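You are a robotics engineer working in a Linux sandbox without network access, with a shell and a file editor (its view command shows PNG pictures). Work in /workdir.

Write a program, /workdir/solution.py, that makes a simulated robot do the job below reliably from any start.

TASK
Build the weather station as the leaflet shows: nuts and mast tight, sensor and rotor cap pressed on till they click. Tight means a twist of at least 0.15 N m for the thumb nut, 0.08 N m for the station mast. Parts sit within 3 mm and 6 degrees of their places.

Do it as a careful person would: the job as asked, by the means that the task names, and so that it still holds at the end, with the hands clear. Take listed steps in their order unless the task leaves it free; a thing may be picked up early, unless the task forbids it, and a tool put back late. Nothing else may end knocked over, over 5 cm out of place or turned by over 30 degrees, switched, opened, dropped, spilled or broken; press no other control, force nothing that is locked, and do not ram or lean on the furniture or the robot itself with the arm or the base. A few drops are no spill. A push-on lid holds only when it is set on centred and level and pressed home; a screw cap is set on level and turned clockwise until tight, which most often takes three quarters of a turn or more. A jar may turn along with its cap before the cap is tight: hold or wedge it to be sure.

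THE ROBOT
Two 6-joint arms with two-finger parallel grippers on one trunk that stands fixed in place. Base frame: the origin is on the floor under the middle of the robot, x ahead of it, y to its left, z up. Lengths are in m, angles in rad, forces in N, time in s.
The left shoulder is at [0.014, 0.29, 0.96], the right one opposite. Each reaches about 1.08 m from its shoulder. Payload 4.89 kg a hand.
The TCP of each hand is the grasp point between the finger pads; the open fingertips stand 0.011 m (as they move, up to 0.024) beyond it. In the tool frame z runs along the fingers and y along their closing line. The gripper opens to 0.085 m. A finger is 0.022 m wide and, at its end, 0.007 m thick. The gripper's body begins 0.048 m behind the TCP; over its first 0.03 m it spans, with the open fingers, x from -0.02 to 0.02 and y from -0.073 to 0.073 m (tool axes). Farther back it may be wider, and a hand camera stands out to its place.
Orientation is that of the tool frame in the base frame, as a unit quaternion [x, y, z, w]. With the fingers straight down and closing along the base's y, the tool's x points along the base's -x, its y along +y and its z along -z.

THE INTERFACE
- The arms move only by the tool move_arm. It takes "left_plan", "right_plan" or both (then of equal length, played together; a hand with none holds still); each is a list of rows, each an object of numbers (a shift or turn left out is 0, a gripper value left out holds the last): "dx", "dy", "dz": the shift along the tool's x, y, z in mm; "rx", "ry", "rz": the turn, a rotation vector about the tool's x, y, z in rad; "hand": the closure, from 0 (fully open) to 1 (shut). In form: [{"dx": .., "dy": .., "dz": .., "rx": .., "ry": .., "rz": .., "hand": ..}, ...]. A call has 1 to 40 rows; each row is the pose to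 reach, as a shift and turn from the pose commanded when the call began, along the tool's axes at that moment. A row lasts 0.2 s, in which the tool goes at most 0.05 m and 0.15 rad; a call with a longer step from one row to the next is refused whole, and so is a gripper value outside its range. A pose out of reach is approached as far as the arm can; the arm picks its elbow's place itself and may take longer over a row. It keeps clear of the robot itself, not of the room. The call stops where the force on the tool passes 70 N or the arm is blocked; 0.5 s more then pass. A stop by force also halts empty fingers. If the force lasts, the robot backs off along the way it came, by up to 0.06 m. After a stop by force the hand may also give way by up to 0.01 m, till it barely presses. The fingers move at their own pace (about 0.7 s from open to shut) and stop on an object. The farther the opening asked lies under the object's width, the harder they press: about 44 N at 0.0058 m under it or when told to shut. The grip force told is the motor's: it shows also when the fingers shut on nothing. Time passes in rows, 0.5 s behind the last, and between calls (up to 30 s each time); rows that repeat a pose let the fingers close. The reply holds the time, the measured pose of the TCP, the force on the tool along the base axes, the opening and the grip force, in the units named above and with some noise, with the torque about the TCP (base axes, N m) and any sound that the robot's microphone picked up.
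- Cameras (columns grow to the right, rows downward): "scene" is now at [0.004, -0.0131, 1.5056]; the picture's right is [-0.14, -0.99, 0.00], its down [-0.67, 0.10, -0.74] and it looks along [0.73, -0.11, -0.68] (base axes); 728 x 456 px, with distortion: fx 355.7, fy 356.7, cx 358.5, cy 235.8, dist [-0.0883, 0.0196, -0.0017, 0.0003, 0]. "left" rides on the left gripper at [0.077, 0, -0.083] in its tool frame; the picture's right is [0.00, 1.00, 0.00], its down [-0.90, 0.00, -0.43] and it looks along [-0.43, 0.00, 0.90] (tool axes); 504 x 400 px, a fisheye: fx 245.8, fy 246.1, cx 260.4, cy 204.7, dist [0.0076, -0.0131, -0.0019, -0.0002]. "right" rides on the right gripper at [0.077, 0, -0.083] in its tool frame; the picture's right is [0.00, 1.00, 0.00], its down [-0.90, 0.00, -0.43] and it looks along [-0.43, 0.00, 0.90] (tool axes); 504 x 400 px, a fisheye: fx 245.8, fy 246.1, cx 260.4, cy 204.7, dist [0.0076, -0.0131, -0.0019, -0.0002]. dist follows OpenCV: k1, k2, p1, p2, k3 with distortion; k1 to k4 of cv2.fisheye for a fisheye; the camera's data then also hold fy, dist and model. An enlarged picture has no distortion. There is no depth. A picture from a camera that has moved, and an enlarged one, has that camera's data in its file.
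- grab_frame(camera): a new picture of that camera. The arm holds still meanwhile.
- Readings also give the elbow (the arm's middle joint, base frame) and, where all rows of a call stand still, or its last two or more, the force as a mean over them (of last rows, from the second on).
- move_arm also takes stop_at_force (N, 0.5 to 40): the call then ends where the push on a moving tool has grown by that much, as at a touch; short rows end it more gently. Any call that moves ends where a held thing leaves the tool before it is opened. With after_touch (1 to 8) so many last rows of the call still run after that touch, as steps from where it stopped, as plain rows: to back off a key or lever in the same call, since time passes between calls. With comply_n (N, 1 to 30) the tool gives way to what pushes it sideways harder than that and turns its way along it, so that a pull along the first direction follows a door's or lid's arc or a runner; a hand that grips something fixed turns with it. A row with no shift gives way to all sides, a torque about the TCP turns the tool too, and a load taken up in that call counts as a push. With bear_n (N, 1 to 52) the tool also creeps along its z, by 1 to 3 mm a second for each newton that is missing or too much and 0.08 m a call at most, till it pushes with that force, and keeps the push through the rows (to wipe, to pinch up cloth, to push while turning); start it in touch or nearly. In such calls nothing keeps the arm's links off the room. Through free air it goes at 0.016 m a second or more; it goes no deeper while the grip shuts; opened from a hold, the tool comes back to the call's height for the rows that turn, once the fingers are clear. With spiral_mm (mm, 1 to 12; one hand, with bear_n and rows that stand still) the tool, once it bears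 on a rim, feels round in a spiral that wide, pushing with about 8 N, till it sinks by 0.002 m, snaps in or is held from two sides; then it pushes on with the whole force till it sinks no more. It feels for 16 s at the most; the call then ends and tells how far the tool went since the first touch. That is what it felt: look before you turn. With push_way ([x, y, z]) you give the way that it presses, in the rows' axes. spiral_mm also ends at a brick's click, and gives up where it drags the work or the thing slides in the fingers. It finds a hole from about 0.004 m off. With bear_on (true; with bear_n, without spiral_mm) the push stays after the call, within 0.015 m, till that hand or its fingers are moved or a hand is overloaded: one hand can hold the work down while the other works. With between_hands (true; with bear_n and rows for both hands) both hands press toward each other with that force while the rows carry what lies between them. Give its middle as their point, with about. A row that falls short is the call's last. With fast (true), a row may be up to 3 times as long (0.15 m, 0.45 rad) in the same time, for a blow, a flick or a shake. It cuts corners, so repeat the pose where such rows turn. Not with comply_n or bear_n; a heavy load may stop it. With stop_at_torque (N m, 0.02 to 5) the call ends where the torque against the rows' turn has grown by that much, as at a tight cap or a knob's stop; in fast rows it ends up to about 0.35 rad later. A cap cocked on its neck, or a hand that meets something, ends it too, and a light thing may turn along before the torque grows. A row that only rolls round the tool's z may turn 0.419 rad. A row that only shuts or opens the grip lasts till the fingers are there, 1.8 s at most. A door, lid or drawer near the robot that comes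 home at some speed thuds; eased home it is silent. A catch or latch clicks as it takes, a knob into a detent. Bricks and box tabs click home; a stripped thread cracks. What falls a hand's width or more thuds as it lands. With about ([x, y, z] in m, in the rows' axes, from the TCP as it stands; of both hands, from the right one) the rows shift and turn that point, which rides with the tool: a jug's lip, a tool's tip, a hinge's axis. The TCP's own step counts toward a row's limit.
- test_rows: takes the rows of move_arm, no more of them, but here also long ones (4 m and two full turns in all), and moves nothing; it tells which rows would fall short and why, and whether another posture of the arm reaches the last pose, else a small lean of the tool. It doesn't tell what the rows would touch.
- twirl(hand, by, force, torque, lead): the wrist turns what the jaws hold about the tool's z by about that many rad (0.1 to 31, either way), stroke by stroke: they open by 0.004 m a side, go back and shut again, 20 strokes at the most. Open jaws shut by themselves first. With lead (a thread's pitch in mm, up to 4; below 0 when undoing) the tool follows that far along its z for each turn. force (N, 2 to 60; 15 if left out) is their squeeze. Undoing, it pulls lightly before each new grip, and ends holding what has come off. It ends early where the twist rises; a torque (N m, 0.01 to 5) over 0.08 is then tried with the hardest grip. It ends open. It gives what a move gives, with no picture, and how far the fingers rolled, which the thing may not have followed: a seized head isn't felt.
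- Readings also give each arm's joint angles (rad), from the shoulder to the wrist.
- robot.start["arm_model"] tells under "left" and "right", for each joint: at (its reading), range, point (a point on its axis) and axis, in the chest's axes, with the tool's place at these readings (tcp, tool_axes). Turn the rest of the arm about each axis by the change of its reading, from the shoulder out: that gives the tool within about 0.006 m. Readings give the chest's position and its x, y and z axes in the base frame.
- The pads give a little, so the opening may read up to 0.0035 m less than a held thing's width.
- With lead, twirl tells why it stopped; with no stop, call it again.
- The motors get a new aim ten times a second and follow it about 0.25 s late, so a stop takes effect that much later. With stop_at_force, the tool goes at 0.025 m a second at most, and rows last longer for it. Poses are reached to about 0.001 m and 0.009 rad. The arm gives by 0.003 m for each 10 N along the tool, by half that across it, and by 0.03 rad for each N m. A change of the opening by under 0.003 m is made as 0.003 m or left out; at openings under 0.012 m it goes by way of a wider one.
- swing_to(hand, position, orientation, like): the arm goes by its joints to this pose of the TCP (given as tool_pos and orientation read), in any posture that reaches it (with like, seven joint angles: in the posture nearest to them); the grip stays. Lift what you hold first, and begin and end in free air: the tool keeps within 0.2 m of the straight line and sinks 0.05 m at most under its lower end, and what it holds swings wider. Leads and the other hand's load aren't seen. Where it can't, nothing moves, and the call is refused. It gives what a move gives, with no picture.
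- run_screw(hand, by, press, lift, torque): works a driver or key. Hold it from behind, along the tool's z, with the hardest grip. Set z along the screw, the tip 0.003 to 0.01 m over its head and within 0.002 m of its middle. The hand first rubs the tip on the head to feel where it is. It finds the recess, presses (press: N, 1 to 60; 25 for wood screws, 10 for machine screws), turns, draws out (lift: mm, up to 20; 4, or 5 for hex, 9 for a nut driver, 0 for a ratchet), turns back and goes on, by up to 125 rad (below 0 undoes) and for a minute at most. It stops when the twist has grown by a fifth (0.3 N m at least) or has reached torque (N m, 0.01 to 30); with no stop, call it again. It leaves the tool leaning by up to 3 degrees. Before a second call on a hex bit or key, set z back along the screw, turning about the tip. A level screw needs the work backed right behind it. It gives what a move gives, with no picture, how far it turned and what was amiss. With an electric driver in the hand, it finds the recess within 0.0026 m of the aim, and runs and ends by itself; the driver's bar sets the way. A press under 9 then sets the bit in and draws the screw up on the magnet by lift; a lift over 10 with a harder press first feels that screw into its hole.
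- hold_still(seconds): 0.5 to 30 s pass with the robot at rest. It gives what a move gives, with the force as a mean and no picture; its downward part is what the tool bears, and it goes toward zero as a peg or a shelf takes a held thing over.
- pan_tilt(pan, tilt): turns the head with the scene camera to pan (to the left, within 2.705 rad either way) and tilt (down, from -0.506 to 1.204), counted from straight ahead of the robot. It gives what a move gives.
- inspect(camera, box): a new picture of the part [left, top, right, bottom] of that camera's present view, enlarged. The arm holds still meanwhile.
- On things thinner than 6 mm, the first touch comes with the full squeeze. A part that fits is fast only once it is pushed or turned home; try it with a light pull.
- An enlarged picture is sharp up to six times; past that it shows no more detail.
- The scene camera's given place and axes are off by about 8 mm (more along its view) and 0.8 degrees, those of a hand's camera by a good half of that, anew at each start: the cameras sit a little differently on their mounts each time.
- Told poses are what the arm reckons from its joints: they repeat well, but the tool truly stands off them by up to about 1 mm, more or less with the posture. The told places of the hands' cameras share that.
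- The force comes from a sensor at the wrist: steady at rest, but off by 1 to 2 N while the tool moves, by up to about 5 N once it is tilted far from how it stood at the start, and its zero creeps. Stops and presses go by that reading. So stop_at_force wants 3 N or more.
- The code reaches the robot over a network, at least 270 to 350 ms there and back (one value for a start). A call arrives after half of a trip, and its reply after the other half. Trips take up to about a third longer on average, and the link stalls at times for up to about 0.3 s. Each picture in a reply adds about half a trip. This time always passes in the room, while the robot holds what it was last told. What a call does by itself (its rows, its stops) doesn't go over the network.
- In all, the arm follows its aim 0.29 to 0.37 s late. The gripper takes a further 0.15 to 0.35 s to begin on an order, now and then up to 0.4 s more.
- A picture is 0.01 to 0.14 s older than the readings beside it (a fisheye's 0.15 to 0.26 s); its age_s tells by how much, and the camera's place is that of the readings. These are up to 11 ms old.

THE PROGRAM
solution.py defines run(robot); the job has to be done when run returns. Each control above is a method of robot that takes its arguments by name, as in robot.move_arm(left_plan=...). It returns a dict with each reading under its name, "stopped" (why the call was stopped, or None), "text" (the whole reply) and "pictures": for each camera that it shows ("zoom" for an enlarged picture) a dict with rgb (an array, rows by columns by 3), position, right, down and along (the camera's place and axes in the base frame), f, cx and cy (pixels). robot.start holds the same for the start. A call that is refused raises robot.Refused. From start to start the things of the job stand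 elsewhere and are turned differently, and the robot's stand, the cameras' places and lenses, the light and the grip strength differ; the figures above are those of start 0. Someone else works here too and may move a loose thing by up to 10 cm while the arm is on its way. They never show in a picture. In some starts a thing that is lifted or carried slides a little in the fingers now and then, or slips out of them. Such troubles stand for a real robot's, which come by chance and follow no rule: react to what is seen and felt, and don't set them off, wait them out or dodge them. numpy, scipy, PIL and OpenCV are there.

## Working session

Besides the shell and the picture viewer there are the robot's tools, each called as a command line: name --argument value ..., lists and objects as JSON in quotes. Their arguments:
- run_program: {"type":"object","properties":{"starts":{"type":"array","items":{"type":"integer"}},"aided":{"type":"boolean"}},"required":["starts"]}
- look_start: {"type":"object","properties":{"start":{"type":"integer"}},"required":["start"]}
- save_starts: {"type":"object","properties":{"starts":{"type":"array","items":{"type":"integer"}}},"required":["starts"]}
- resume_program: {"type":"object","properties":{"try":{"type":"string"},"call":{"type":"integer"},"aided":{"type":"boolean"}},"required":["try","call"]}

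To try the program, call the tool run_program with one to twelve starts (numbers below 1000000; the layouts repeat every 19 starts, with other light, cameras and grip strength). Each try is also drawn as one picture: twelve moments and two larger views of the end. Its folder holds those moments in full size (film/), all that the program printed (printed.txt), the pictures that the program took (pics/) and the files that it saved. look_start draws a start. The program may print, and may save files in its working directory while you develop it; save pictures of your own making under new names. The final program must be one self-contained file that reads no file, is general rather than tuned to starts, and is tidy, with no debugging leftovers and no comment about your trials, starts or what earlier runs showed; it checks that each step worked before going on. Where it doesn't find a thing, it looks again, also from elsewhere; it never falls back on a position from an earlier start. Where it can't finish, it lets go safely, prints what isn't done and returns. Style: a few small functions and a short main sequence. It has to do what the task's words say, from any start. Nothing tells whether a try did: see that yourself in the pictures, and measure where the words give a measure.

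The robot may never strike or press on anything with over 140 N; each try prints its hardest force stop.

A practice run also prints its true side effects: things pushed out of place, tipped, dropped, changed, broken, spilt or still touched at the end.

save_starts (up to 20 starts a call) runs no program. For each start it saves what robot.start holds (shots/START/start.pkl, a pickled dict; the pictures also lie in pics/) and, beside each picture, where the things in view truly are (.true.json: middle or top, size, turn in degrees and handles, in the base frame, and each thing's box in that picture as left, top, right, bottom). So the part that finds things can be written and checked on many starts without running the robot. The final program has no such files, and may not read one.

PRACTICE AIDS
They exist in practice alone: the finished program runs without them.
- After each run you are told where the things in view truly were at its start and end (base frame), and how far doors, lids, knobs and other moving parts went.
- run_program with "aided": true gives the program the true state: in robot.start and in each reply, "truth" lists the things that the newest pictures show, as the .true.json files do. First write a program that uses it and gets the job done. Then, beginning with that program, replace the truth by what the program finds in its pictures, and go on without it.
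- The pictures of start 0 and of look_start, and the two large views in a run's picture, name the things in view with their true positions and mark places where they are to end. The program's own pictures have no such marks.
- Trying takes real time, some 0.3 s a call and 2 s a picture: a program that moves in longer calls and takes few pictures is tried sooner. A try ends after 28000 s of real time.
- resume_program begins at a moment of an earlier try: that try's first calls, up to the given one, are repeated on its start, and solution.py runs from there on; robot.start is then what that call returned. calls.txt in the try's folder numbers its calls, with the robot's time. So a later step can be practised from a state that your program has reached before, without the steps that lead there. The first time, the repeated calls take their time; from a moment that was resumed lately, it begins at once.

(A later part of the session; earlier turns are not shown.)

```bash
cd /workdir; cat src/e_*.py src/f_*.py
```

```text
# ---------------------------------------------------------------- the arms

UPPER, FORE, OFFSET, WRIST, HAND, LINK = 425., 392., 134., 100., 242., 68.
MOUNT = pose((77, 0, -83), (0, -.4435, 0)) @ spin(pi / 2)
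WIDEST, FAR = 85., 15.


class Mishap(Exception):
    """A step went wrong, and may be tried again."""


class Unfinished(Exception):
    """The job cannot be finished."""


def fingertip(opening):
    """How far the fingertips stand beyond the TCP."""
    return np.interp(opening, (12, 25, 40, 60, 85), (24.4, 24, 22.7, 19.1, 11))


def balls(r, xs, ys, zs):
    return np.pad(box(xs, ys, zs), ((0, 0), (0, 1)), constant_values=r)


def hand_spheres(width, play=0.):
    """Rows of x, y, z and radius that fill a hand which stands open by that play over a width."""
    y, tip = (width + play) / 2, fingertip(width)
    finger = np.vstack([
        balls(0, (-11, 11), (y, y + 7), [tip]),
        balls(3.5, (-7.5, 0, 7.5), [y + 3.5], (tip - 3.5, tip - 9)),
        balls(6.5, (-4.5, 4.5), [y + 6.5], (tip - 17, tip - 29)),
        balls(12, (-7, 7), [y + 12], [tip - 48]), balls(12, (-7, 7), [y + 23], [tip - 58]),
        balls(19, [0], [30 + .7 * y], [-58]), balls(19, [0], [46 + .3 * y], [-80])])
    return np.vstack([
        finger, finger * (1, -1, 1, 1), balls(10, (-9.5, 0, 9.5), (-12, 0, 12), [-57]),
        balls(20, [0], [0], [-75]), balls(38, [0], [0], (-116, -150, -185)),
        balls(24, (-42, 55, 87), (-8, 8), [-102])])


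def hand_things(T, opening):
    fingers = T @ spin(np.array([0, pi])) @ pose((0, opening / 2, fingertip(opening)))
    return [*[Thing('finger', finger) for finger in fingers], Thing('palm', T), Thing('wrist', T)]


def clearance(points, radii, things, floor=TABLE):
    """For each row of spheres: how far it stays from the things and the floor, up to FAR."""
    P, r = points.reshape(-1, 3), np.broadcast_to(radii, points.shape[:-1]).ravel()
    gap, low = P[:, 2] - r - floor, np.arange(len(P))
    for top, thing in sorted([(t.corners[:, 2].max(), t) for t in things], key=lambda e: -e[0]):
        low = low[P[low, 2] - r[low] < top + FAR]
        near = low[norm(P[low] - thing.middle, axis=1) - r[low] < thing.shape.radius + FAR]
        if len(near):
            gap[near] = np.minimum(gap[near], thing.distance(P[near]) - r[near])
    return gap.reshape(points.shape[:-1]).min(-1, initial=FAR)


class Arm:
    """One arm. Its grasp is the tool's pose in the frame of the thing that it holds."""

    def __init__(self, robot, name, scene):
        self.robot, self.name, self.scene, self.other = robot, name, scene, None
        self.side = 1 if name == 'left' else -1
        self.base = np.array([60., 420 * self.side, 960])
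        self.home = down((450, 560 * self.side, 1100), .3 * self.side)
        self.camera, self.lens = Camera(), robot.start['pictures'][name]
        self.held, self.grasp, self.hold, self.heard = None, None, 0., ''
        self.note(robot.start)

    def joints(self, T):
        """Base, shoulder, elbow, pitch, swing and roll; the elbow never quite straightens."""
        z = T[..., :3, 2]
        W = T[..., :3, 3] - HAND * z - self.base
        out = norm(W[..., :2], axis=-1).clip(OFFSET)
        base = np.arctan2(W[..., 1], W[..., 0]) + self.side * np.arcsin(OFFSET / out)
        radial = np.stack([np.cos(base), np.sin(base), 0 * base], -1)
        across = np.cross(UP, radial)
        link = unit(np.cross(z, across))
        a, h = ((W - WRIST * link) * radial).sum(-1), (W - WRIST * link)[..., 2]
        elbow = np.arccos(((a * a + h * h - UPPER ** 2 - FORE ** 2) / 2 / UPPER / FORE).clip(-1, .976))
        shoulder = np.arctan2(h, a) + np.arctan2(FORE * np.sin(elbow), UPPER + FORE * np.cos(elbow))
        pitch = np.arctan2(link[..., 2], (link * radial).sum(-1))
        roll = np.arctan2(-(link * T[..., :3, 1]).sum(-1), -(link * T[..., :3, 0]).sum(-1))
        return np.stack([base, shoulder, elbow, pitch, np.arcsin((z * across).sum(-1)), roll], -1)

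    def links(self, Q):
        """For rows of joint angles: the tool's poses, and points along the wrist and forearm."""
        base, shoulder, elbow, pitch, swing, roll = Q.T
        plane = pose(self.base) @ spin(base)
        upper, fore = (length * np.c_[np.cos(a), 0 * a, np.sin(a)]
                       for length, a in ((UPPER, shoulder), (FORE, shoulder - elbow)))
        inner = plane @ pose(upper + fore - OFFSET * self.side * LEFT, np.outer(-pitch, LEFT))
        outer = inner @ pose(WRIST * AHEAD, np.outer(swing, AHEAD)) @ pose(turn=pi * LEFT)
        forearm = carried(plane, np.stack([upper + .6 * fore, upper + fore], 1))
        points = np.concatenate([forearm, inner[:, None, :3, 3], outer[:, None, :3, 3]], 1)
        points = np.concatenate([points, (points[:, 1:] + points[:, :-1]) / 2], 1)
        return outer @ pose(HAND * UP, np.outer(-roll, UP)), points

    def reaches(self, T):
        elbow, pitch, swing, roll = np.moveaxis(self.joints(T)[..., 2:], -1, 0)
        return ((.26 < elbow) & (elbow < 2.5) & (-1 < pitch) & (pitch < 1.5) & (abs(swing) < 1.1)
                & (abs(roll) < 2.8))

    def gaps(self, T, spheres, things, floor=TABLE):
        """For each pose, how far the arm and the spheres on its tool stay from the things."""
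        points = np.concatenate([carried(T, spheres[:, :3]), self.links(self.joints(T))[1]], 1)
        return clearance(points, np.r_[spheres[:, 3], [LINK] * 7], things, floor)

    def spheres(self, opening=None):
        """The hand, and what it holds."""
        if not self.held:
            return hand_spheres(self.width, max((opening or 0) - self.width, 0))
        points = self.held.shape.points
        points = carried(inv(self.grasp), points[::len(points) // 150 + 1])
        return np.vstack([hand_spheres(self.width), np.c_[points, np.ones(len(points))]])

    def obstacles(self):
        other = self.other
        return self.scene.things() + hand_things(other.T, other.width) + [other.held] * bool(other.held)

    def way(self, knots):
        """Poses through the knots by the joints, three to a row of a move."""
        Q = self.joints(knots)

        def at(shares):
            return self.links(np.stack([np.interp(shares, range(len(Q)), q) for q in Q.T], 1))[0]
        shares = np.linspace(0, len(Q) - 1, 40 + len(Q))
        T = at(shares)
        D = inv(T[:-1]) @ T[1:]
        rows = np.r_[0, np.cumsum(np.maximum(norm(D[:, :3, 3], axis=1) / 40,
                                             norm(turn_of(D), axis=1) / .125))]
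        return at(np.interp(np.linspace(0, rows[-1], 3 * int(rows[-1] + .99) + 1), rows, shares))

    def route(self, goal, spheres):
        """Up, across and down. What is carried stays as low as the things on the way allow."""
        things, ends = self.obstacles(), np.array([self.T, goal])
        track = self.way(ends)
        needed = np.full(len(track), ends[:, 2, 3].min())
        needed[[0, -1]] = ends[:, 2, 3]
        apart = norm(track[:, None, :2, 3] - track[:, :2, 3], axis=2)
        ramps = (apart - 35).clip(0) * (2 if self.held else .5)
        while True:
            heights = (needed - ramps).max(1)
            across = self.links(self.joints(lifted(track, heights - track[:, 2, 3])))[0]
            blocked = self.gaps(across, spheres, things, self.scene.floor()) < 13
            if not blocked.any() or heights.max() > 1350:
                break
            needed[blocked] = heights[blocked] + 15
        up, over = (self.way(lifted(T, np.linspace(0, height - T[2, 3], 8)))
                    for T, height in zip(ends, heights[[0, -1]]))
        gaps = [self.gaps(leg, spheres, things) for leg in (up, over)]
        if blocked.any() or any(gap.min() < min(gap[0], 4) - 4 for gap in gaps):
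            raise Mishap('no free way')
        return np.concatenate([up[3::3], self.way(across)[3::3], over[::-1][3::3], [goal] * 2])

    def note(self, reply):
        turn = Rotation.from_quat(reply[self.name + '_orientation']).as_rotvec()
        self.T = pose(1000 * np.array(reply[self.name + '_tool_pos']), turn)
        self.width = 1000 * reply[self.name + '_width']
        self.heard += str(reply.get('heard') or '')
        if part := self.held:
            part.T = self.T @ inv(self.grasp)
            if self.width < 2 or 'left the' in str(reply['stopped']):
                self.held = None
            if not self.held or abs(self.width - self.hold) > 2.5:
                self.hold = self.width
                self.scene.lose(part)
                raise Mishap(f'the {part.kind} slipped')

    def call(self, control, **arguments):
        try:
            reply = getattr(self.robot, control)(**arguments)
        except self.robot.Refused as refusal:
            raise Mishap(str(refusal))
        self.note(reply)
        return reply

    def move(self, poses, opening=None, **options):
        """Plays the poses. Gives why the arm stopped short, if it did."""
        size = 40 if options else 24
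        for start in range(0, len(poses), size):
            D = inv(self.T) @ np.array(poses[start:start + size])
            rows = [dict(zip(('dx', 'dy', 'dz', 'rx', 'ry', 'rz'), row))
                    for row in np.c_[D[:, :3, 3], turn_of(D)].tolist()]
            if opening is not None:
                rows[0]['hand'] = float(np.clip(1 - opening / WIDEST, 0, 1))
            if why := self.call('move_arm', **{self.name + '_plan': rows}, **options)['stopped']:
                return why

    def go(self, goal, opening=None):
        """Moves round what is in the way. The other arm makes room, unless it offers something."""
        other = self.other
        if goal is not self.home and not other.held and norm(other.T - other.home) > 20:
            other.go(other.home)
        if why := self.move(self.route(goal, self.spheres(opening)), opening):
            raise Mishap(why)

    def line(self, goal, step=15.):
        """Goes straight to the goal, or as near to it as the arm reaches."""
        goal = self.links(self.joints(goal[None]))[0][0]
        D = inv(self.T) @ goal
        count = int(max(norm(D[:3, 3]) / step, norm(turn_of(D)) / .08)) + 1
        if why := self.move(between(self.T, goal, (np.arange(1, count + 3) / count).clip(0, 1))):
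            raise Mishap(why)

    def touch(self, goal, slow=(0,), force=5.):
        """Goes straight to the goal or till it touches, creeping near these distances from it.

        Gives how far it stayed short.
        """
        whole = norm(goal[:3, 3] - self.T[:3, 3]) + 1e-6
        left = [whole]
        while left[-1] > 0:
            left.append(max(left[-1] - np.clip(abs(np.subtract(slow, left[-1])).min() - 3, 1, 5), 0))
        self.move(between(self.T, goal, 1 - np.array(left[1:]) / whole), stop_at_force=force)
        return norm(goal[:3, 3] - self.T[:3, 3])

    def open(self, opening):
        self.held = None
        self.move([self.T], opening)

    def grip(self, thing, width):
        self.move([self.T], 0)
        if not -4 < self.width - width < 3:
            self.open(width + 10)
            raise Mishap(f'the {thing.kind} was not between the fingers')
        self.held, self.grasp, self.hold = thing, inv(thing.T) @ self.T, self.width

    def look(self, place, half):
        """An enlarged picture of what lies within that distance of a place."""
        centre = point(inv(self.T @ MOUNT), place)
        right = unit(np.cross(LEFT, centre))
        P = centre + half * box((-1, 0, 1), (-1, 0, 1), [0]) @ [right, np.cross(unit(centre), right), UP]
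        angles = np.arctan2(norm(P[:, :2], axis=1, keepdims=True), P[:, 2:]) * unit(P[:, :2])
        pixels = self.lens['f'] * angles + (self.lens['cx'], self.lens['cy'])
        pixels = pixels.clip(0, self.lens['rgb'].shape[1::-1]).round().astype(int)
        reply = self.robot.inspect(camera=self.name, box=np.r_[pixels.min(0), pixels.max(0)].tolist())
        near = hand_things(self.T, self.width)[:3]
        if self.other.held:
            near += hand_things(self.other.T, self.other.width)
        if self.held:
            near.append(Thing(self.held.kind, self.held.T))
        return View(reply['pictures']['zoom'], self.camera, near)

    def view(self, place, distance, half, slant=0., like=None):
        """Goes where the camera sees the place from that distance, at about that slant, and looks.

        The hand is turned about as it is in the pose like, if one is given.
        """
        spheres = self.spheres()
        x, z = (spheres[spheres[:, 2] > -20] - np.r_[MOUNT[:3, 3], 0]).T[[0, 2]]
        aside = min(.2, np.arctan2(-x, z).min() - half / distance + .1 * (not self.held))
        turns, slants, extra = box(np.arange(-pi, pi, pi / 12), np.arange(-.3, 1.1, .1), (0, 40, 90)).T
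        T = down(place, turns, slants - aside) @ pose(
            np.outer(distance + extra, [np.sin(aside), 0, -np.cos(aside)]) - MOUNT[:3, 3])
        cost = 4 * abs(slants - slant) + extra / 50
        cost += .15 * abs(self.joints(T) - self.joints(self.T))[:, 5]
        if like is not None:
            cost += norm(T[:, :3, 1] - like[:3, 1], axis=1)
        fine = np.flatnonzero(self.reaches(T))
        fine = fine[self.gaps(T[fine], spheres, self.scene.things(), self.scene.floor()) > 13]
        if not len(fine):
            raise Mishap('no view of that place')
        self.go(T[fine[cost[fine].argmin()]])
        return self.look(place, half)


# ---------------------------------------------------------------- planning

def site(centre, width, cost=0., turn=UPRIGHT):
    """A place to grip: the fingers close on that centre along the turned y axis."""
    return pose(centre) @ turn, width, cost


SITES = dict(
    foot=[site((0, 0, 48.5), 42.3, 5 * norm(turn), pose(turn=turn))
          for turn in box((0, -.13, .13), (0, .13), [0])],
    sensor=[site((0, 0, 17), 16), site((0, 0, 6), 16, 2), site((0, 0, 28), 12.9, 2),
            site((0, 0, 17), 34, 2, ROLLED)],
    spacer=[site((0, 0, 7.5), 15), site((0, 0, 11.5), 15, .6), site((0, 0, 8), 16, 2, ROLLED)],
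    louvre=[site((x, 0, z), 54, abs(x) / 25 + z / 3) for x in (0, -20, 20, -42, 42) for z in (4.3, 7)],
    nut=[site((0, 0, 8), 26), site((0, 0, 6.5), 26, 2)],
    mast=[site((0, 0, 74), 5.6), site((0, 0, 38), 20, 1)],
    vane=[*[site((0, 0, 8), 19.8, abs(a), spin(a)) for a in (0, -.5, .5)],
          site((0, 0, 9), 17.5, 1, ROLLED), site((-24, 0, 9), 6.4, 1, ROLLED)],
    collar=[site((0, 0, 8), 18), site((0, 0, 12.5), 18, .6), site((0, 0, 9), 18, 2, ROLLED)],
    hub=[site((0, 0, 7.5), 50, 0, spin(a)) for a in np.arange(8) * pi / 12],
    cup=[site((3.5, 0, 4), 11), site((43, -1.3, 4), 32, .5, ROLLED),
         site((43, -3.6, 4), 31.5, 3, ROLLED),
         *[site((43, 1, 4), 32, 2 * abs(a), pose(turn=a * LEFT) @ ROLLED) for a in (0, -.6, .6)]],
    cap=[site((0, 0, 4.8), 25.6)])
SITES['roof'] = SITES['louvre'] + [site((0, 0, 22.5), 6.2, 4, spin(a)) for a in (.8, 1.57, 2.3)]
# Where on the pad that centre may lie: how far to its side, and how far behind its tip.
PADS = (0, 2.5), (0, 5), (0, 8), (0, 12), (0, 17), (-7, 4), (7, 4)
PLAY, REACH = 10., 835.


@functools.cache
def grasps(kind):
    """The ways to hold a thing: the tool's poses in its frame, their widths and their costs."""
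    found = []
    tilts = pose(turn=np.outer(np.arange(0, 2 * pi, pi / 12), LEFT))[:, None]
    for (frame, width, cost), (x, depth) in itertools.product(SITES[kind], PADS):
        G = frame @ tilts @ spin(np.array([0, pi][:1 + (TURNS[kind] < 3)]))
        G = (G @ pose((x, 0, depth - fingertip(width)))).reshape(-1, 4, 4)
        spheres = hand_spheres(width, PLAY)
        gap = clearance(carried(G, spheres[:, :3]), spheres[:, 3], [Thing(kind, UPRIGHT)], -1e3)
        found += [(g, width, cost + 5 / depth + abs(x) / 14) for g in G[gap > 2]]
    return tuple(map(np.array, zip(*found)))


def efforts(arm, T, widths, things, steepest, play=PLAY, rise=35., askew=.28, margin=.4):
    """What it costs to come down to tool poses, a row of them to each width; inf where none can."""
    lean, slope = lean_of(T), abs(T[..., 2, 1])
    fine = (lean < steepest) & (slope < askew)
    fine[fine] = arm.reaches(T[fine]) & arm.reaches(lifted(T[fine], rise))
    cost = np.where(fine, 2 * lean + 4 * slope, np.inf)
    cost[fine] += .05 * arm.joints(T[fine])[:, 5] ** 2
    stages = [(0, 0)] + [(height, play) for height in (0, 7, 20, 40, 70, 110, 160)]
    for width, (height, more) in itertools.product(set(widths), stages):
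        chosen = np.isfinite(cost) & (widths == width)[:, None]
        if chosen.any():
            gap = arm.gaps(lifted(T[chosen], height), hand_spheres(width, more), things)
            cost[chosen] += np.where(gap > margin + height / 80, 1 / gap.clip(.4, 7), np.inf)
    return cost


class Options:
    """For each way to hold a thing that has one of these poses: the best tool pose and its cost."""

    def __init__(self, arm, kind, poses, things, steepest=1.1, wanted=True, play=PLAY, **limits):
        G, widths, own = grasps(kind)
        wanted = np.broadcast_to(wanted, len(G))
        costs = np.full((len(G), len(poses)), np.inf)
        costs[wanted] = efforts(arm, poses @ G[wanted, None], widths[wanted], things, steepest, play,
                                **limits)
        self.arm, self.G, self.widths, self.play = arm, G, widths, play
        self.costs, self.T = costs + own[:, None] / 2, poses[costs.argmin(1)] @ G
        self.cost = self.costs.min(1)
        self.possible = np.isfinite(self.cost)


def pick_options(arms, thing, play=PLAY):
    return [Options(arm, thing.kind, alike(thing.kind, thing.T), arm.scene.things(but=thing), play=play)
            for arm in arms]


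def best_pair(picks, places):
    """Of options to pick and to place, arm by arm: the best pick, its place, and which grasp."""
    totals = [pick.cost + place.cost for pick, place in zip(picks, places)]
    k = np.argmin([total.min() for total in totals])
    return (picks[k], places[k], totals[k].argmin()) if np.isfinite(totals[k].min()) else None


def stretch(arms, places):
    """How far places lie beyond what all of these arms reach from above."""
    return np.max([norm(places[..., :2] - arm.base[:2], axis=-1) - REACH for arm in arms], 0).clip(0)


def free_spots(arms, thing, count):
    """Places on the table with room for the thing, clear of the station, within easy reach."""
    scene = arms[0].scene
    places = box(np.arange(560, 1000, 15), np.arange(-600, 600, 15), [TABLE])
    room = np.min([other.distance(places + 5 * UP) for other in scene.things(but=thing)]
                  + [scene.inland(places) - 20, norm((places - scene.site)[:, :2], axis=1) - 115], 0)
    cost = ((thing.shape.radius + 35 - room).clip(0) / 10 + stretch(arms, places) / 50
            + norm(places - thing.middle, axis=1) / 500)
    cost[room < thing.shape.radius * .8 + 8] += 100
    spots = []
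    for _ in range(count):
        spots.append(places[cost.argmin()])
        cost[norm(places - spots[-1], axis=1) < 50] = np.inf
    return spots


def resting_poses(arms, thing):
    """Yields, for free spots and for each way to lie: rows of like poses, one to each turn."""
    for spot, rest in itertools.product(free_spots(arms, thing, 5), RESTS[thing.kind]):
        yield np.array([alike(thing.kind, resting(thing.kind, rest, yaw, spot + UP).T)
                        for yaw in yaws(thing.kind, rest)[::2]])


def plan_relay(thing, picks, users, uses):
    """How to set a thing down within its users' reach.

    If that can be done it will lie ready for a use, or else ready to be turned right side up.
    """
    things, rows = users[0].scene.things(but=thing), list(resting_poses(users, thing))

    def options(poses, holds):
        return [Options(hold.arm, thing.kind, poses.reshape(-1, 4, 4), things, wanted=hold.possible)
                for hold in holds]

    def costs(poses, holds):
        return np.min([(new.costs + hold.cost[:, None]).min(0).reshape(len(poses), -1).min(1)
                       for new, hold in zip(options(poses, holds), holds)], 0) if holds else 0

    def aims():
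        yield uses
        yield [Options(arm, thing.kind, rows[0].reshape(-1, 4, 4), things) for arm in users]
        yield ()
    placing = functools.cache(lambda k: costs(rows[k], picks))
    for aim in aims():
        for k, poses in enumerate(rows):
            if np.isfinite(placing(k).min()):
                total = placing(k) + costs(poses, aim)
                if np.isfinite(total.min()):
                    return best_pair(picks, options(poses[total.argmin()], picks))


def plan_rake(arm, thing):
    """How to draw a part nearer and into the open: the tool's pose behind it, its opening, its shift."""
    things, out, plans = arm.scene.things(but=thing), thing.middle - arm.base, []
    bottom, top = np.sort(thing.corners[:, 2])[[0, -1]]
    opening = 45. if thing.shape.radius > 50 else 12.
    for turn, tilt in itertools.product(np.linspace(-1.5, 1.5, 13), (0, .3, .5, .7, .9)):
        yaw = np.arctan2(out[1], out[0]) + turn
        way, slack = spin(yaw)[:3, 0], 4 + (top - bottom) * np.tan(tilt)
        behind = thing.middle + way * (((thing.corners - thing.middle) @ way).max() + slack)
        T = down(np.r_[behind[:2], bottom + 2], yaw, tilt) @ pose((-11, 0, -fingertip(opening)))
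        T = T @ spin(np.array([0, pi]))
        cost = efforts(arm, T[None], np.array([opening]), things, 1, play=0)[0]
        if np.isfinite(cost.min()):
            T, shifts = T[cost.argmin()], np.outer(np.arange(10, 160, 10), -way)
            room = clearance(thing.corners + 15 * UP + shifts[:, None], 0, things)
            free = (clearance(thing.corners + 2 * UP + shifts[:, None], 0, things) > 1) & (
                arm.gaps(pose(shifts) @ T, hand_spheres(opening), things) > 0) & (
                arm.scene.inland(thing.middle + shifts) > thing.shape.radius + 30)
            cost = (cost.min() + stretch([arm], thing.middle + shifts) / 10 - room / 3
                    + abs(norm(shifts, axis=1) - 50) / 50)
            plans += [(c, T, opening, shift - slack * way)
                      for c, shift in zip(cost[np.cumprod(free) > 0], shifts)]
    return min(plans, key=lambda plan: plan[0])[1:] if plans else None


def plan_handover(arms, thing, pick, place):
    """Two grasps that leave each other room, and where in the air the hands can meet with them."""
    pairs, G, widths = [], pick.G, pick.widths
    givers, takers = np.flatnonzero(pick.possible), np.flatnonzero(place.possible)
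    opposed = (-G[takers, :3, 2] @ G[givers, :3, 2].T - .3).clip(0)
    costs = place.cost[takers, None] + pick.cost[givers] + 30 * opposed
    for k in np.argsort(costs.min(1, initial=np.inf))[:8]:
        j = takers[k]
        hand = hand_things(G[j], widths[j] + PLAY)
        for width in set(widths[givers]):
            chosen, spheres = widths[givers] == width, hand_spheres(width, PLAY)
            gaps = clearance(carried(G[givers[chosen]], spheres[:, :3]), spheres[:, 3], hand, -1e3)
            pairs += [(cost + 30 / min(gap, 9), i, j)
                      for cost, i, gap in zip(costs[k, chosen], givers[chosen], gaps) if gap > 2.5]
    spots = np.array(free_spots(arms, thing, 8)) + 80 * UP
    for _, i, j in sorted(pairs)[:20]:
        mean, apart = unit(G[i, :3, 2] + G[j, :3, 2]), unit(G[j, :3, 2] - G[i, :3, 2])
        upright = np.eye(4)
        upright[:3, :3] = np.cross(apart, -mean), apart, -mean
        turns = spin(np.array([-.5, 0, .5]) + pi * (pick.arm.side < 0))[:, None]
        poses = (pose(spots) @ turns @ upright @ pose(-thing.shape.middle)).reshape(-1, 4, 4)
        cost = sum(efforts(arm, (poses @ G[k] @ pose(back * UP))[None], widths[[k]],
                           arm.scene.things(but=thing), 1.3, rise=50, askew=1)[0]
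                   for arm, k in ((pick.arm, i), (place.arm, j)) for back in (0, -45))
        if np.isfinite(cost.min()):
            return i, j, poses[cost.argmin()]


def plan_site(arms, foot):
    """A pose for the foot that both arms reach from above, and the parts that lie there."""
    scene = arms[0].scene
    if stretch(arms, foot.middle) == 0:
        return foot.T, []
    x, y, turn = box(np.arange(640, 880, 15), np.arange(-240, 240, 15), np.arange(-4, 4) * pi / 8).T
    poses = pose(np.c_[x, y, 0 * x + TABLE]) @ spin(turn + turn_of(foot.T)[2])
    bases = carried(poses, box(np.linspace(-80, 80, 7), np.linspace(-60, 60, 5), [5]))
    free = (scene.inland(bases).min(1) > 12) & (clearance(bases, 0, scene.fixtures, 0) > 12)
    poses, parts = poses[free], [thing for thing in scene.loose if thing is not foot]
    if not len(poses):
        return foot.T, []
    gaps = np.array([clearance(bases[free], 18, [part], 0) for part in parts])
    cost = ((gaps < 0).sum(0) + ((FAR - gaps) / 70).clip(0, .2).sum(0) + abs(turn[free]) / 3
            + stretch(arms, poses[:, :3, 3]) / 8 + norm(poses[:, :3, 3] - foot.middle, axis=1) / 300)
    best = cost.argmin()
    return poses[best], [part for part, gap in zip(parts, gaps[:, best]) if gap < 0]
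```

```bash
cd /workdir; cat src/g_*.py src/h_*.py
```

```text
# ---------------------------------------------------------------- looking round

def nearest(arms, place):
    return min(arms, key=lambda arm: norm(arm.base - place))


def observe(arms, place, distance=300., half=125., slant=0., like=None):
    """Looks at a place and brings the scene up to date with what shows there."""
    arm = nearest(arms, place)
    view = arm.view(place, distance, half, slant, like)
    arm.scene.forget(view, arm.scene.loose)
    arm.scene.discover(view)
    return view


def survey_round(arms, place):
    """Looks wide enough to find a part that has been moved from that place."""
    with contextlib.suppress(Mishap):
        observe(arms, np.r_[place[:2], TABLE + 10], 400, 170)


def calibrate(arm):
    """Learns how the camera sits on the hand, from all round a large part that lies on the table."""
    scene = arm.scene
    large = [t for t in scene.loose if t.kind == 'foot' or t.kind in PLATES
             and clearance(t.corners[None], 0, scene.fixtures, 0)[0] > 12]
    for thing in 2 * sorted(large, key=lambda thing: norm(thing.middle - arm.base))[:2]:
        others, arm.camera.error = scene.things(but=thing), np.eye(4)
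        thing.T = pose(np.r_[thing.T[:2, 3], TABLE]) @ spin(turn_of(thing.T)[2])
        views = [arm.view(thing.middle, distance + thing.shape.radius, thing.shape.radius + 20,
                          slant, down(yaw=yaw + .3 * arm.side))
                 for distance, slant, yaw in ((330, 0, -1.6), (130, .5, -2.4), (130, .5, -.8),
                                              (130, .5, .8), (130, .5, 2.4), (330, 0, 1.6))]
        for guides in [guide(thing, view, unexplained(view, others), others) for view in views], None:
            fit(thing, views, others, (8, 8, .1, .001, .001, .08), reaches=(4, 6, 4, 3, 3, 3),
                guides=guides, camera=arm.camera)
        if min(agreement(thing, [view], others)[0] for view in views) > .4:
            return
    raise Unfinished(f'the {arm.name} camera could not be calibrated')


def survey(arms):
    """Finds the table, the boards and the parts on it."""
    scene = arms[0].scene

    def pictures(places, distance, half):
        return [nearest(arms, place).view(place, distance, half) for place in places]

    def chart(views):
        scene.chart(views)
        for colour, view in itertools.product(('green', 'blue', 'white'), views[:3]):
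            scene.discover(view, [colour])
    wide = pictures(box([850], (200, -150, -500), [TABLE]), 560, 270)
    chart(wide)
    tiles = []
    for arm, ys in zip(arms[::-1], ((-720, -460, -200), (60, 320))):
        calibrate(arm)
        tiles += pictures([np.array([x, y, TABLE]) for k, y in enumerate(ys)
                           for x in (700, 960)[::(-1) ** k]], 420, 165)
    chart(wide + tiles)
    for view in tiles:
        scene.discover(view)
    scene.last_seen['mast'] = scene.fixtures[1].middle
    find(arms, 'mast')


def examine(arms, thing):
    """Looks closely at where a thing was seen. Gives what is there now, and the views of it."""
    scene, place = arms[0].scene, thing.middle
    top = observe(arms, place)
    there = [t for t in scene.loose if t.kind == thing.kind and norm(t.middle - place) < 130]
    if not there:
        return None, []
    thing, arm = min(there, key=lambda t: norm(t.middle - place)), nearest(arms, place)
    radius, slant = thing.shape.radius, np.arccos(unit(top.eye - thing.middle)[2]) + .5
    views = [top, arm.view(thing.middle, 160 + radius, radius + 25, slant, arm.T)]
    return scene.locate(thing, views), views


def search(arms, kind):
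    """Looks over the table bit by bit, and yields before each look.

    After each round, doubtful finds that the part may have been taken for are given up.
    """
    scene = arms[0].scene
    focus = scene.last_seen.get(kind, np.array([800., -150, TABLE]))
    for shift, slant, yaw in ((0, 0, 0), (100, .45, 1.5), (50, .45, -1.5)):
        places = box(np.arange(680, 1200, 200) - shift / 2, np.arange(-900, 700, 200) + shift, [TABLE])
        for place in sorted(places[scene.inland(places) > 0], key=lambda p: norm(p - focus)):
            yield
            with contextlib.suppress(Mishap):
                observe(arms, place, 380, 150, slant, down(yaw=yaw) if slant else None)
        scene.upset.add(kind)
        scene.lost.add(kind)
        scene.loose[:] = [t for t in scene.loose if SIGN[t.kind] != SIGN[kind] or t.credit > 1]
    yield


def find(arms, kind):
    """A loose part of that kind, with close views of it. One that lies on another comes first."""
    scene = arms[0].scene

    def urgency(thing):
        away = 0 if scene.site is None else norm((thing.middle - scene.site)[:2])
        on_top = scene.on_station(thing.middle) or thing.corners[:, 2].min() > TABLE + 11
        return min(thing.credit, .9) - away / 2000 + (on_top and kind in scene.lost)
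    for _ in search(arms, kind):
        for thing in sorted([t for t in scene.loose if t.kind == kind], key=urgency, reverse=True):
            if thing in scene.loose:
                scene.last_seen[kind] = thing.middle
                found, views = examine(arms, thing)
                if found and found.kind == kind:
                    return found, views
    raise Unfinished(f'no {kind} is to be found')


# ---------------------------------------------------------------- handling parts

def take(pick, k, thing, views):
    """Grips the thing in the k-th way, after a last look from just above it, and lifts it."""
    arm, scene, width = pick.arm, pick.arm.scene, pick.widths[k]
    grasp = pick.G[k]
    thing.T = pick.T[k] @ inv(grasp)
    arm.go(lifted(pick.T[k], 35), width + pick.play)
    view = arm.look(thing.middle, thing.shape.radius + 25)
    scene.forget(view, [thing])
    if thing not in scene.loose:
        raise Mishap(f'the {thing.kind} is no longer there')
    views = [old for old in views if old.camera is arm.camera] + [view]
    settle(thing, views, scene.things(), (1, 1, 1, .001, .001, .01))
    arm.line(lifted(thing.T @ grasp, 25))
    if arm.touch(thing.T @ grasp) > 3:
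        raise Mishap(f'the fingers met something beside the {thing.kind}')
    scene.loose.remove(thing)
    arm.grip(thing, width)
    arm.line(lifted(arm.T, 25), 10)


def check_grasp(arm, *spreads):
    """Looks at how the held part sits between the fingers. Gives that picture, if it shows there.

    Most likely it sits as it was gripped; it may have slid down, or have turned.
    """
    view = arm.look(arm.held.middle - 8 * UP, max(arm.held.shape.radius + 12, 42))
    part, closing = view.near[-1], arm.T[:3, 1]
    spreads = spreads or ((.5, .5, .8, .004, .01, .01), (.5, .5, 4, .004, .02, .01),
                          (2, .5, 3, .01, .15, .03))
    frame = pose(point(arm.T, 15 * UP)) @ spin(np.arctan2(-closing[0], closing[1]))
    if settle(part, [view], [], *spreads, frame=frame) > .4:
        arm.grasp, arm.held.T = inv(part.T) @ arm.T, part.T
        return view


def let_go(arm, rise=35.):
    arm.open(min(arm.width + 8, WIDEST))
    arm.line(lifted(arm.T, rise))


def set_down(arm, T):
    """Sets the held thing on the table at about that pose of its own."""
    thing = arm.held
    arm.go(lifted(T @ arm.grasp, 30))
    check_grasp(arm)
    goal = T @ arm.grasp
    arm.line(lifted(goal, 15))
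    arm.touch(lifted(goal, -6), slow=(3, 6))
    arm.scene.loose.append(thing)
    let_go(arm)


def tip_over(arm):
    """Lets go of the held thing just over the table, leaning so far that it topples onto its side."""
    thing, spheres = arm.held, np.vstack([arm.spheres(), hand_spheres(arm.width, PLAY)])
    T = np.concatenate([down(spot, np.arange(0, 2 * pi, pi / 6)) @ pose(turn=lean * AHEAD)
                        for spot in free_spots([arm], thing, 5) for lean in (-.9, .9)])
    T = lifted(T, TABLE + 2 - (carried(T, spheres[:, :3])[..., 2] - spheres[:, 3]).min(1))
    cost = efforts(arm, T[None], np.array([arm.width]), arm.scene.things(), 1, askew=1)[0]
    goal = T[(cost + np.linspace(0, .5, len(T))).argmin()]
    arm.go(lifted(goal, 30))
    arm.touch(goal)
    arm.scene.loose.append(thing)
    let_go(arm)


def rake(arm, thing, T, opening, shift):
    arm.go(lifted(T, 30), opening)
    if arm.touch(T) < 3:
        arm.touch(pose(shift) @ T, slow=(norm(shift) - 10,), force=8)
        thing.T = pose((arm.T - T)[:3, 3] * (.9, .9, 0)) @ thing.T
    arm.line(lifted(arm.T, 30))


def relay(arms, thing, views, users, uses=()):
    """Moves a part to where it is easier to take, or else a neighbour that hems it in."""
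    scene, arm = arms[0].scene, nearest(arms, thing.middle)
    for play in (PLAY, PLAY / 2):
        picks = pick_options(arms, thing, play)
        if plan := plan_relay(thing, picks, users, uses):
            pick, place, k = plan
            take(pick, k, thing, views)
            return set_down(pick.arm, place.T[k] @ inv(place.G[k]))
    if thing.kind in PERCHES and (plan := best_pair(picks, picks)):
        take(plan[0], plan[2], thing, views)
        return tip_over(plan[0].arm)
    near = [t for t in scene.loose if t is not thing and t.distance(thing.corners).min() < 25]
    if near and uses is not None:
        other, views = examine(arms, min(near, key=lambda t: t.distance(thing.corners).min()))
        return other and relay(arms, other, views, [arm], None)
    if not (plan := plan_rake(arm, thing)):
        raise Mishap(f'the {thing.kind} lies where it cannot be taken')
    rake(arm, thing, *plan)


def hand_over(giver, taker, meeting, grasp, width):
    thing = giver.held
    giver.go(meeting @ giver.grasp)
    check_grasp(giver, (.3, .3, .5, .02, .05, .02), (2, .5, 3, .1, .2, .1))
    taker.go(thing.T @ grasp @ pose(-40 * UP), width + PLAY)
    seen = Thing(thing.kind, thing.T)
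    view = taker.look(thing.middle, thing.shape.radius + 15)
    if settle(seen, [view], [], (1, 1, 1, .02, .02, .02), (2, 2, 2, .1, .1, .1)) < .25:
        seen.T = thing.T
    taker.line(seen.T @ grasp @ pose(-25 * UP))
    try:
        if taker.touch(seen.T @ grasp) > 3:
            raise Mishap(f'the fingers missed the offered {thing.kind}')
        taker.grip(seen, width)
    except Mishap:
        taker.line(taker.T @ pose(-45 * UP))
        raise
    seen.credit = thing.credit
    giver.open(giver.width + PLAY)
    giver.line(giver.T @ pose(-45 * UP))
    giver.go(giver.home)
    check_grasp(taker, (1.5, .5, 1.5, .004, .06, .004))


def put_aside(arm):
    """Sets down whatever the hand holds, so that it can be taken anew."""
    thing = arm.held
    arm.scene.upset.add(thing.kind)
    for poses in resting_poses([arm], thing):
        poses = poses.reshape(-1, 4, 4)
        cost = efforts(arm, (poses @ arm.grasp)[None], np.array([arm.width]), arm.scene.things(), 1.1)
        if np.isfinite(cost.min()):
            return set_down(arm, poses[cost.argmin()])
    tip_over(arm)


def persist(arms, action, *arguments, tries=8):
    """Does a step. After a mishap it frees the hands, looks round and tries again."""
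    scene = arms[0].scene
    scene.lost.clear()
    for attempt in range(tries):
        try:
            for arm in arms:
                if arm.held:
                    put_aside(arm)
            if attempt and scene.station:
                place = scene.site + 50 * UP
                scene.refind_station(nearest(arms, place).view(place, 380, 190))
            gone, scene.gone = scene.gone, []
            for place in gone:
                survey_round(arms, place)
            return action(arms, *arguments)
        except Mishap as mishap:
            reason = str(mishap)
            print(f'Trying again: {reason}.')
    raise Unfinished(reason)


# ---------------------------------------------------------------- the job

# A part goes on its host at an offset. It meets its pin so high over its seat (entry), stays proud by
# so much till it is pressed or screwed home, or is left to slide down the last bit by itself.
Step = collections.namedtuple('Step', 'kind host offset entry proud slide', defaults=(0, 0))


def on_rods(kind, height, **rest):
    return [Step(kind, 'foot', pose((x, 0, height)), 125 - height, **rest) for x in (-ROD_X, ROD_X)]


STEPS = [
    Step('sensor', 'foot', pose(50 * UP), 8, proud=1.3),
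    *on_rods('spacer', 50, slide=8), Step('louvre', 'foot', pose(55 * UP), 59),
    *on_rods('spacer', 69, slide=6), Step('louvre', 'foot', pose(74 * UP), 40),
    *on_rods('spacer', 88, slide=6), Step('roof', 'foot', pose(93 * UP), 21),
    *on_rods('nut', 107, proud=5.4),
    Step('mast', 'roof', pose(14 * UP), 12, proud=4),
    Step('vane', 'mast', pose(51.5 * UP), 69.5),
    Step('collar', 'mast', pose(69 * UP), 52, slide=6),
    Step('hub', 'mast', pose(87 * UP), 34),
    *[Step('cup', 'hub', socket, 13) for socket in SOCKETS],
    Step('cap', 'hub', pose(26 * UP), 8, proud=1.5)]


def host_of(scene, step):
    return next(thing for thing in scene.station if thing.kind == step.host)


def seat_of(scene, step):
    return host_of(scene, step).T @ step.offset


def hover_of(step):
    """How high over its seat a part is clear of its pin."""
    return step.entry + (22 if step.kind in PLATES else 12)


def seat_limits(step):
    """How far the tool may lean as it sets the part on, and the room that it needs."""
    steepest = .06 if step.kind in ('nut', 'mast') else .8
    return steepest, dict(play=8, rise=hover_of(step) - step.slide, askew=.06)


def seat_poses(scene, step):
    return alike(step.kind, lifted(seat_of(scene, step), step.slide))


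def label_side(foot, view):
    """The foot's pose with its lettering toward -y, as the leaflet shows it."""
    poses, strip = alike('foot', foot.T), box(np.arange(-50, 50), np.arange(-54, -34), [12])
    return poses[view.share_of('green', carried(poses, strip)).argmin()]


def carry_foot(arms, foot, views, T):
    """Sets the foot down at that pose. Gives whether a hand can do that."""
    scene = arms[0].scene
    places = [Options(arm, 'foot', alike('foot', lifted(T, 1)), scene.things(but=foot), .5)
              for arm in arms]
    if plan := best_pair(pick_options(arms, foot), places):
        pick, place, k = plan
        take(pick, k, foot, views)
        set_down(pick.arm, place.T[k] @ inv(place.G[k]))
    return bool(plan)


def stand_foot(arms):
    """Stands the foot flat where both hands reach it from above, and makes it the station."""
    scene = arms[0].scene
    for _ in range(8):
        foot, views = find(arms, 'foot')
        T, in_the_way = plan_site(arms, foot)
        if norm(T - foot.T) > 25:
            survey_round(arms, T[:3, 3])
            T, in_the_way = plan_site(arms, foot)
        scene.site = T[:3, 3]
        for thing in in_the_way:
            thing, close = examine(arms, thing)
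            if thing:
                relay(arms, thing, close, [nearest(arms, thing.middle)])
        if in_the_way or norm(T - foot.T) > 25 and carry_foot(arms, foot, views, T):
            continue
        if foot.T[2, 3] < TABLE + 3:
            foot.T, scene.site = label_side(foot, views[0]), foot.T[:3, 3]
            scene.loose.remove(foot)
            return scene.station.append(foot)
        relay(arms, foot, views, arms)
    raise Mishap('the foot does not stand flat within reach')


def bring(arms, step):
    """Gets the step's part into a hand that can set it on its seat. Gives that arm."""
    scene, (steepest, limits) = arms[0].scene, seat_limits(step)
    for _ in range(4):
        thing, views = find(arms, step.kind)
        picks = pick_options(arms, thing)
        places = [Options(arm, step.kind, seat_poses(scene, step), scene.things(but=thing),
                          steepest, **limits) for arm in arms]
        if plan := best_pair(picks, places):
            take(plan[0], plan[2], thing, views)
            return plan[0].arm
        for pick, place in zip(picks, places[::-1]):
            if TURNS[step.kind] < 3 and (plan := plan_handover(arms, thing, pick, place)):
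                give, keep, meeting = plan
                take(pick, give, thing, views)
                hand_over(pick.arm, place.arm, meeting, place.G[keep], place.widths[keep])
                return place.arm
        users = [place.arm for place in places if place.possible.any()] or arms
        relay(arms, thing, views, arms if step.kind == 'cup' else [nearest(users, thing.middle)], places)
    raise Mishap(f'the {step.kind} could not be brought to its seat')


def seat_goal(arm, step, like):
    """The tool's pose that has the held part on its seat; one near the present one, if like."""
    T = seat_poses(arm.scene, step) @ arm.grasp
    steepest, limits = seat_limits(step)
    cost = efforts(arm, T[None], np.array([arm.width]), arm.scene.things(), steepest + .1,
                   margin=-2, **limits)[0]
    cost += like * norm(turn_of(inv(arm.T) @ T), axis=1)
    if not np.isfinite(cost.min()):
        raise Mishap(f'the {step.kind} sits badly in the fingers')
    return T[cost.argmin()]


def lower(arm, step, goal):
    """Lowers the held part onto its pin, feeling round for the hole where it is stopped."""
    entry, end = step.entry - step.slide, 0 if step.slide else step.proud - 3
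    home = goal[2, 3] + step.proud + min(4, (entry - step.proud) / 2)
    arm.line(lifted(goal, entry + 4))
    for feel in (False, True, True):
        if feel:
            arm.move([arm.T] * 3, bear_n=9, spiral_mm=3.5, push_way=(-arm.T[2, :3]).tolist())
        arm.touch(lifted(arm.T, goal[2, 3] + end - arm.T[2, 3]), slow=(3, entry - end))
        if arm.T[2, 3] < home:
            return norm((arm.T - goal)[:2, 3]) < 5.5
    return False


def is_seated(scene, step, views):
    """Whether the step's part shows on its seat, by its edges and by its colour."""
    seat = lifted(seat_of(scene, step), step.proud)
    part = Thing(step.kind, seat)
    share = settle(part, views, scene.station, (.7, .7, 1.5, .002, .002, .02))
    score, own = colour_match(Thing(part.kind, part.T), views[0], unexplained(views[0], []), 0)
    if share > .48 and score > -.2 * own and all(abs(part.T - seat)[:3, 3] < (3, 3, 4)):
        part.T = lifted(part.T, seat[2, 3] - part.T[2, 3])
        scene.admit(part, scene.station)
        return True


def look_over(arms, step):
    """Looks down on the step's seat, to see just where it is, and whether the part fell onto it."""
    scene, host = arms[0].scene, host_of(arms[0].scene, step)
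    seat = seat_of(scene, step)[:3, 3]
    arm = min(arms, key=lambda arm: norm(arm.T[:3, 3] - seat))
    top = arm.view(seat + step.entry * UP, 210, 65)
    if host.kind == 'hub':
        scene.follow_rotor(host, top)
    if scene.sight(host, top) < .3:
        raise Mishap(f'the {host.kind} is not where it was')
    return step.kind in scene.lost and is_seated(scene, step, [top, arm.view(seat, 230, 75, .6)])


def mount(arms, step):
    """Brings a part and sets it on its seat."""
    if look_over(arms, step):
        return
    arm, scene = bring(arms, step), arms[0].scene
    part = arm.held
    for attempt in range(3):
        arm.go(lifted(seat_goal(arm, step, .3 if attempt else .05), hover_of(step) - step.slide))
        if not (view := check_grasp(arm)):
            raise Mishap(f'the {step.kind} sits badly in the fingers')
        scene.sight(host_of(scene, step), view)
        arm.heard, before = '', arm.T
        if lower(arm, step, seat_goal(arm, step, 5)):
            break
        arm.line(lifted(arm.T, before[2, 3] - arm.T[2, 3]), 8)
    else:
        raise Mishap(f'the {step.kind} does not go on')
    let_go(arm, hover_of(step) + 25)
    if not is_seated(scene, step, [arm.look(part.middle, part.shape.radius + 25)]):
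        scene.lose(part)
        raise Mishap(f'the {step.kind} is not on its seat')


def upright_grip(arms, part, centre, width, tilts=(0,), depth=5., sweep=(0,)):
    """The arm and tool pose best suited to grip a part of the station at that height on its axis."""
    turns, tilts = box(np.arange(0, 2 * pi, pi / 12), tilts, [0]).T[:2]
    T = down(point(part.T, centre * UP), turns, tilts) @ pose((depth - fingertip(width)) * UP)
    axis, found = pose(part.T[:3, 3]), []
    for arm in arms:
        cost = sum(efforts(arm, (axis @ spin(a) @ inv(axis) @ T)[None], np.array([width]),
                           arm.scene.things(but=part), .7, play=PLAY * (width > 0))[0] for a in sweep)
        cost += .1 * norm(turn_of(inv(arm.T) @ T), axis=1) + norm(arm.T[:3, 3] - part.middle) / 500
        found.append((cost.min(), arm, T[cost.argmin()]))
    cost, arm, T = min(found, key=lambda entry: entry[0])
    if not np.isfinite(cost):
        raise Mishap(f'the {part.kind} is out of reach')
    return arm, T


def press_home(arms, part):
    """Presses on the part's top with shut fingers, harder and harder, till it clicks."""
    if not any('snap' in arm.heard for arm in arms):
        arm, T = upright_grip(arms, part, part.shape.corners[:, 2].max(), 0, depth=0)
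        arm.go(lifted(T, 15), 0)
        arm.touch(lifted(T, -5), slow=(5,))
        for force in (15, 30, 50):
            if 'snap' not in arm.heard:
                arm.move([arm.T] * 8, bear_n=force)
        arm.line(lifted(T, 50))
        if 'snap' not in arm.heard:
            raise Mishap(f'the {part.kind} did not click')


def twirl(arms, part, turn):
    """Twirls a part down its thread by that much at most. Gives why it stopped sooner, if it did."""
    frame, width, _ = SITES[part.kind][0]
    arm, T = upright_grip(arms, part, frame[2, 3], width, depth=5 if part.kind == 'nut' else 12)
    arm.go(lifted(T, 20), width + PLAY)
    arm.touch(T)
    for _ in range(turn // 15):
        if why := arm.call('twirl', hand=arm.name, by=20, lead=1, torque=.22)['stopped']:
            break
    part.T = lifted(part.T, np.clip(arm.T[2, 3] - T[2, 3], -6, 0))
    let_go(arm, 60)
    return why


def screw_nut(arms, nut):
    if 'torque asked' not in str(why := twirl(arms, nut, 75)):
        raise Mishap(f'the nut is not tight: {why}')


def twist_on(arm, place):
    """The torque that the hand bears about the upright through a place, in N m."""
    replies = [arm.call('hold_still', seconds=.5) for _ in range(3)]
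    force, torque = (np.mean([reply[arm.name + reading] for reply in replies], 0)
                     for reading in ('_ft_force', '_wrist_torque'))
    return (torque + np.cross(arm.T[:3, 3] - place, force) / 1000)[2]


def screw_mast(arms, mast):
    """The spindle is too thin to pass on much twist, so the mast's body gets the last turn."""
    twirl(arms, mast, 30)
    frame, width, _ = SITES['mast'][1]
    arm, T = upright_grip(arms, mast, frame[2, 3], width, (-.55, .55), 12, (0, -.4, -.8))
    arm.go(lifted(T, 20), width + PLAY)
    arm.touch(T)
    arm.move([arm.T], 0)
    axis, slack, twists = pose(mast.middle), twist_on(arm, mast.middle), [0]
    while len(twists) < 9 and twists[-1] < .25:
        arm.move(axis @ spin(np.linspace(-.025, -.1, 4)) @ inv(axis) @ arm.T)
        twists.append(twist_on(arm, mast.middle) - slack)
    let_go(arm)
    if max(twists) < .16:
        raise Mishap('the mast is not yet tight')


FINISH = dict(sensor=press_home, nut=screw_nut, mast=screw_mast, cap=press_home)


def install(arms, step):
    """Sets the step's part on its seat and makes it fast."""
    scene = arms[0].scene
    for arm in arms:
        arm.heard = ''
    persist(arms, mount, step)
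    if step.kind in FINISH:
        persist(arms, FINISH[step.kind], scene.station[-1], tries=4)
    scene.station[-1].T[2, 3] = seat_of(scene, step)[2, 3]


def run(robot):
    scene = Scene()
    arms = left, right = [Arm(robot, name, scene) for name in ('left', 'right')]
    left.other, right.other = right, left
    try:
        persist(arms, survey, tries=3)
        persist(arms, stand_foot)
        for step in STEPS:
            install(arms, step)
        print('The weather station is built.')
    except Unfinished as reason:
        left_over = ', '.join(step.kind for step in STEPS[max(len(scene.station) - 1, 0):])
        print(f'Not finished: {reason}. Not yet put on: {left_over}.')
    for arm in arms:
        with contextlib.suppress(Mishap):
            if arm.held:
                put_aside(arm)
            arm.go(arm.home)
```

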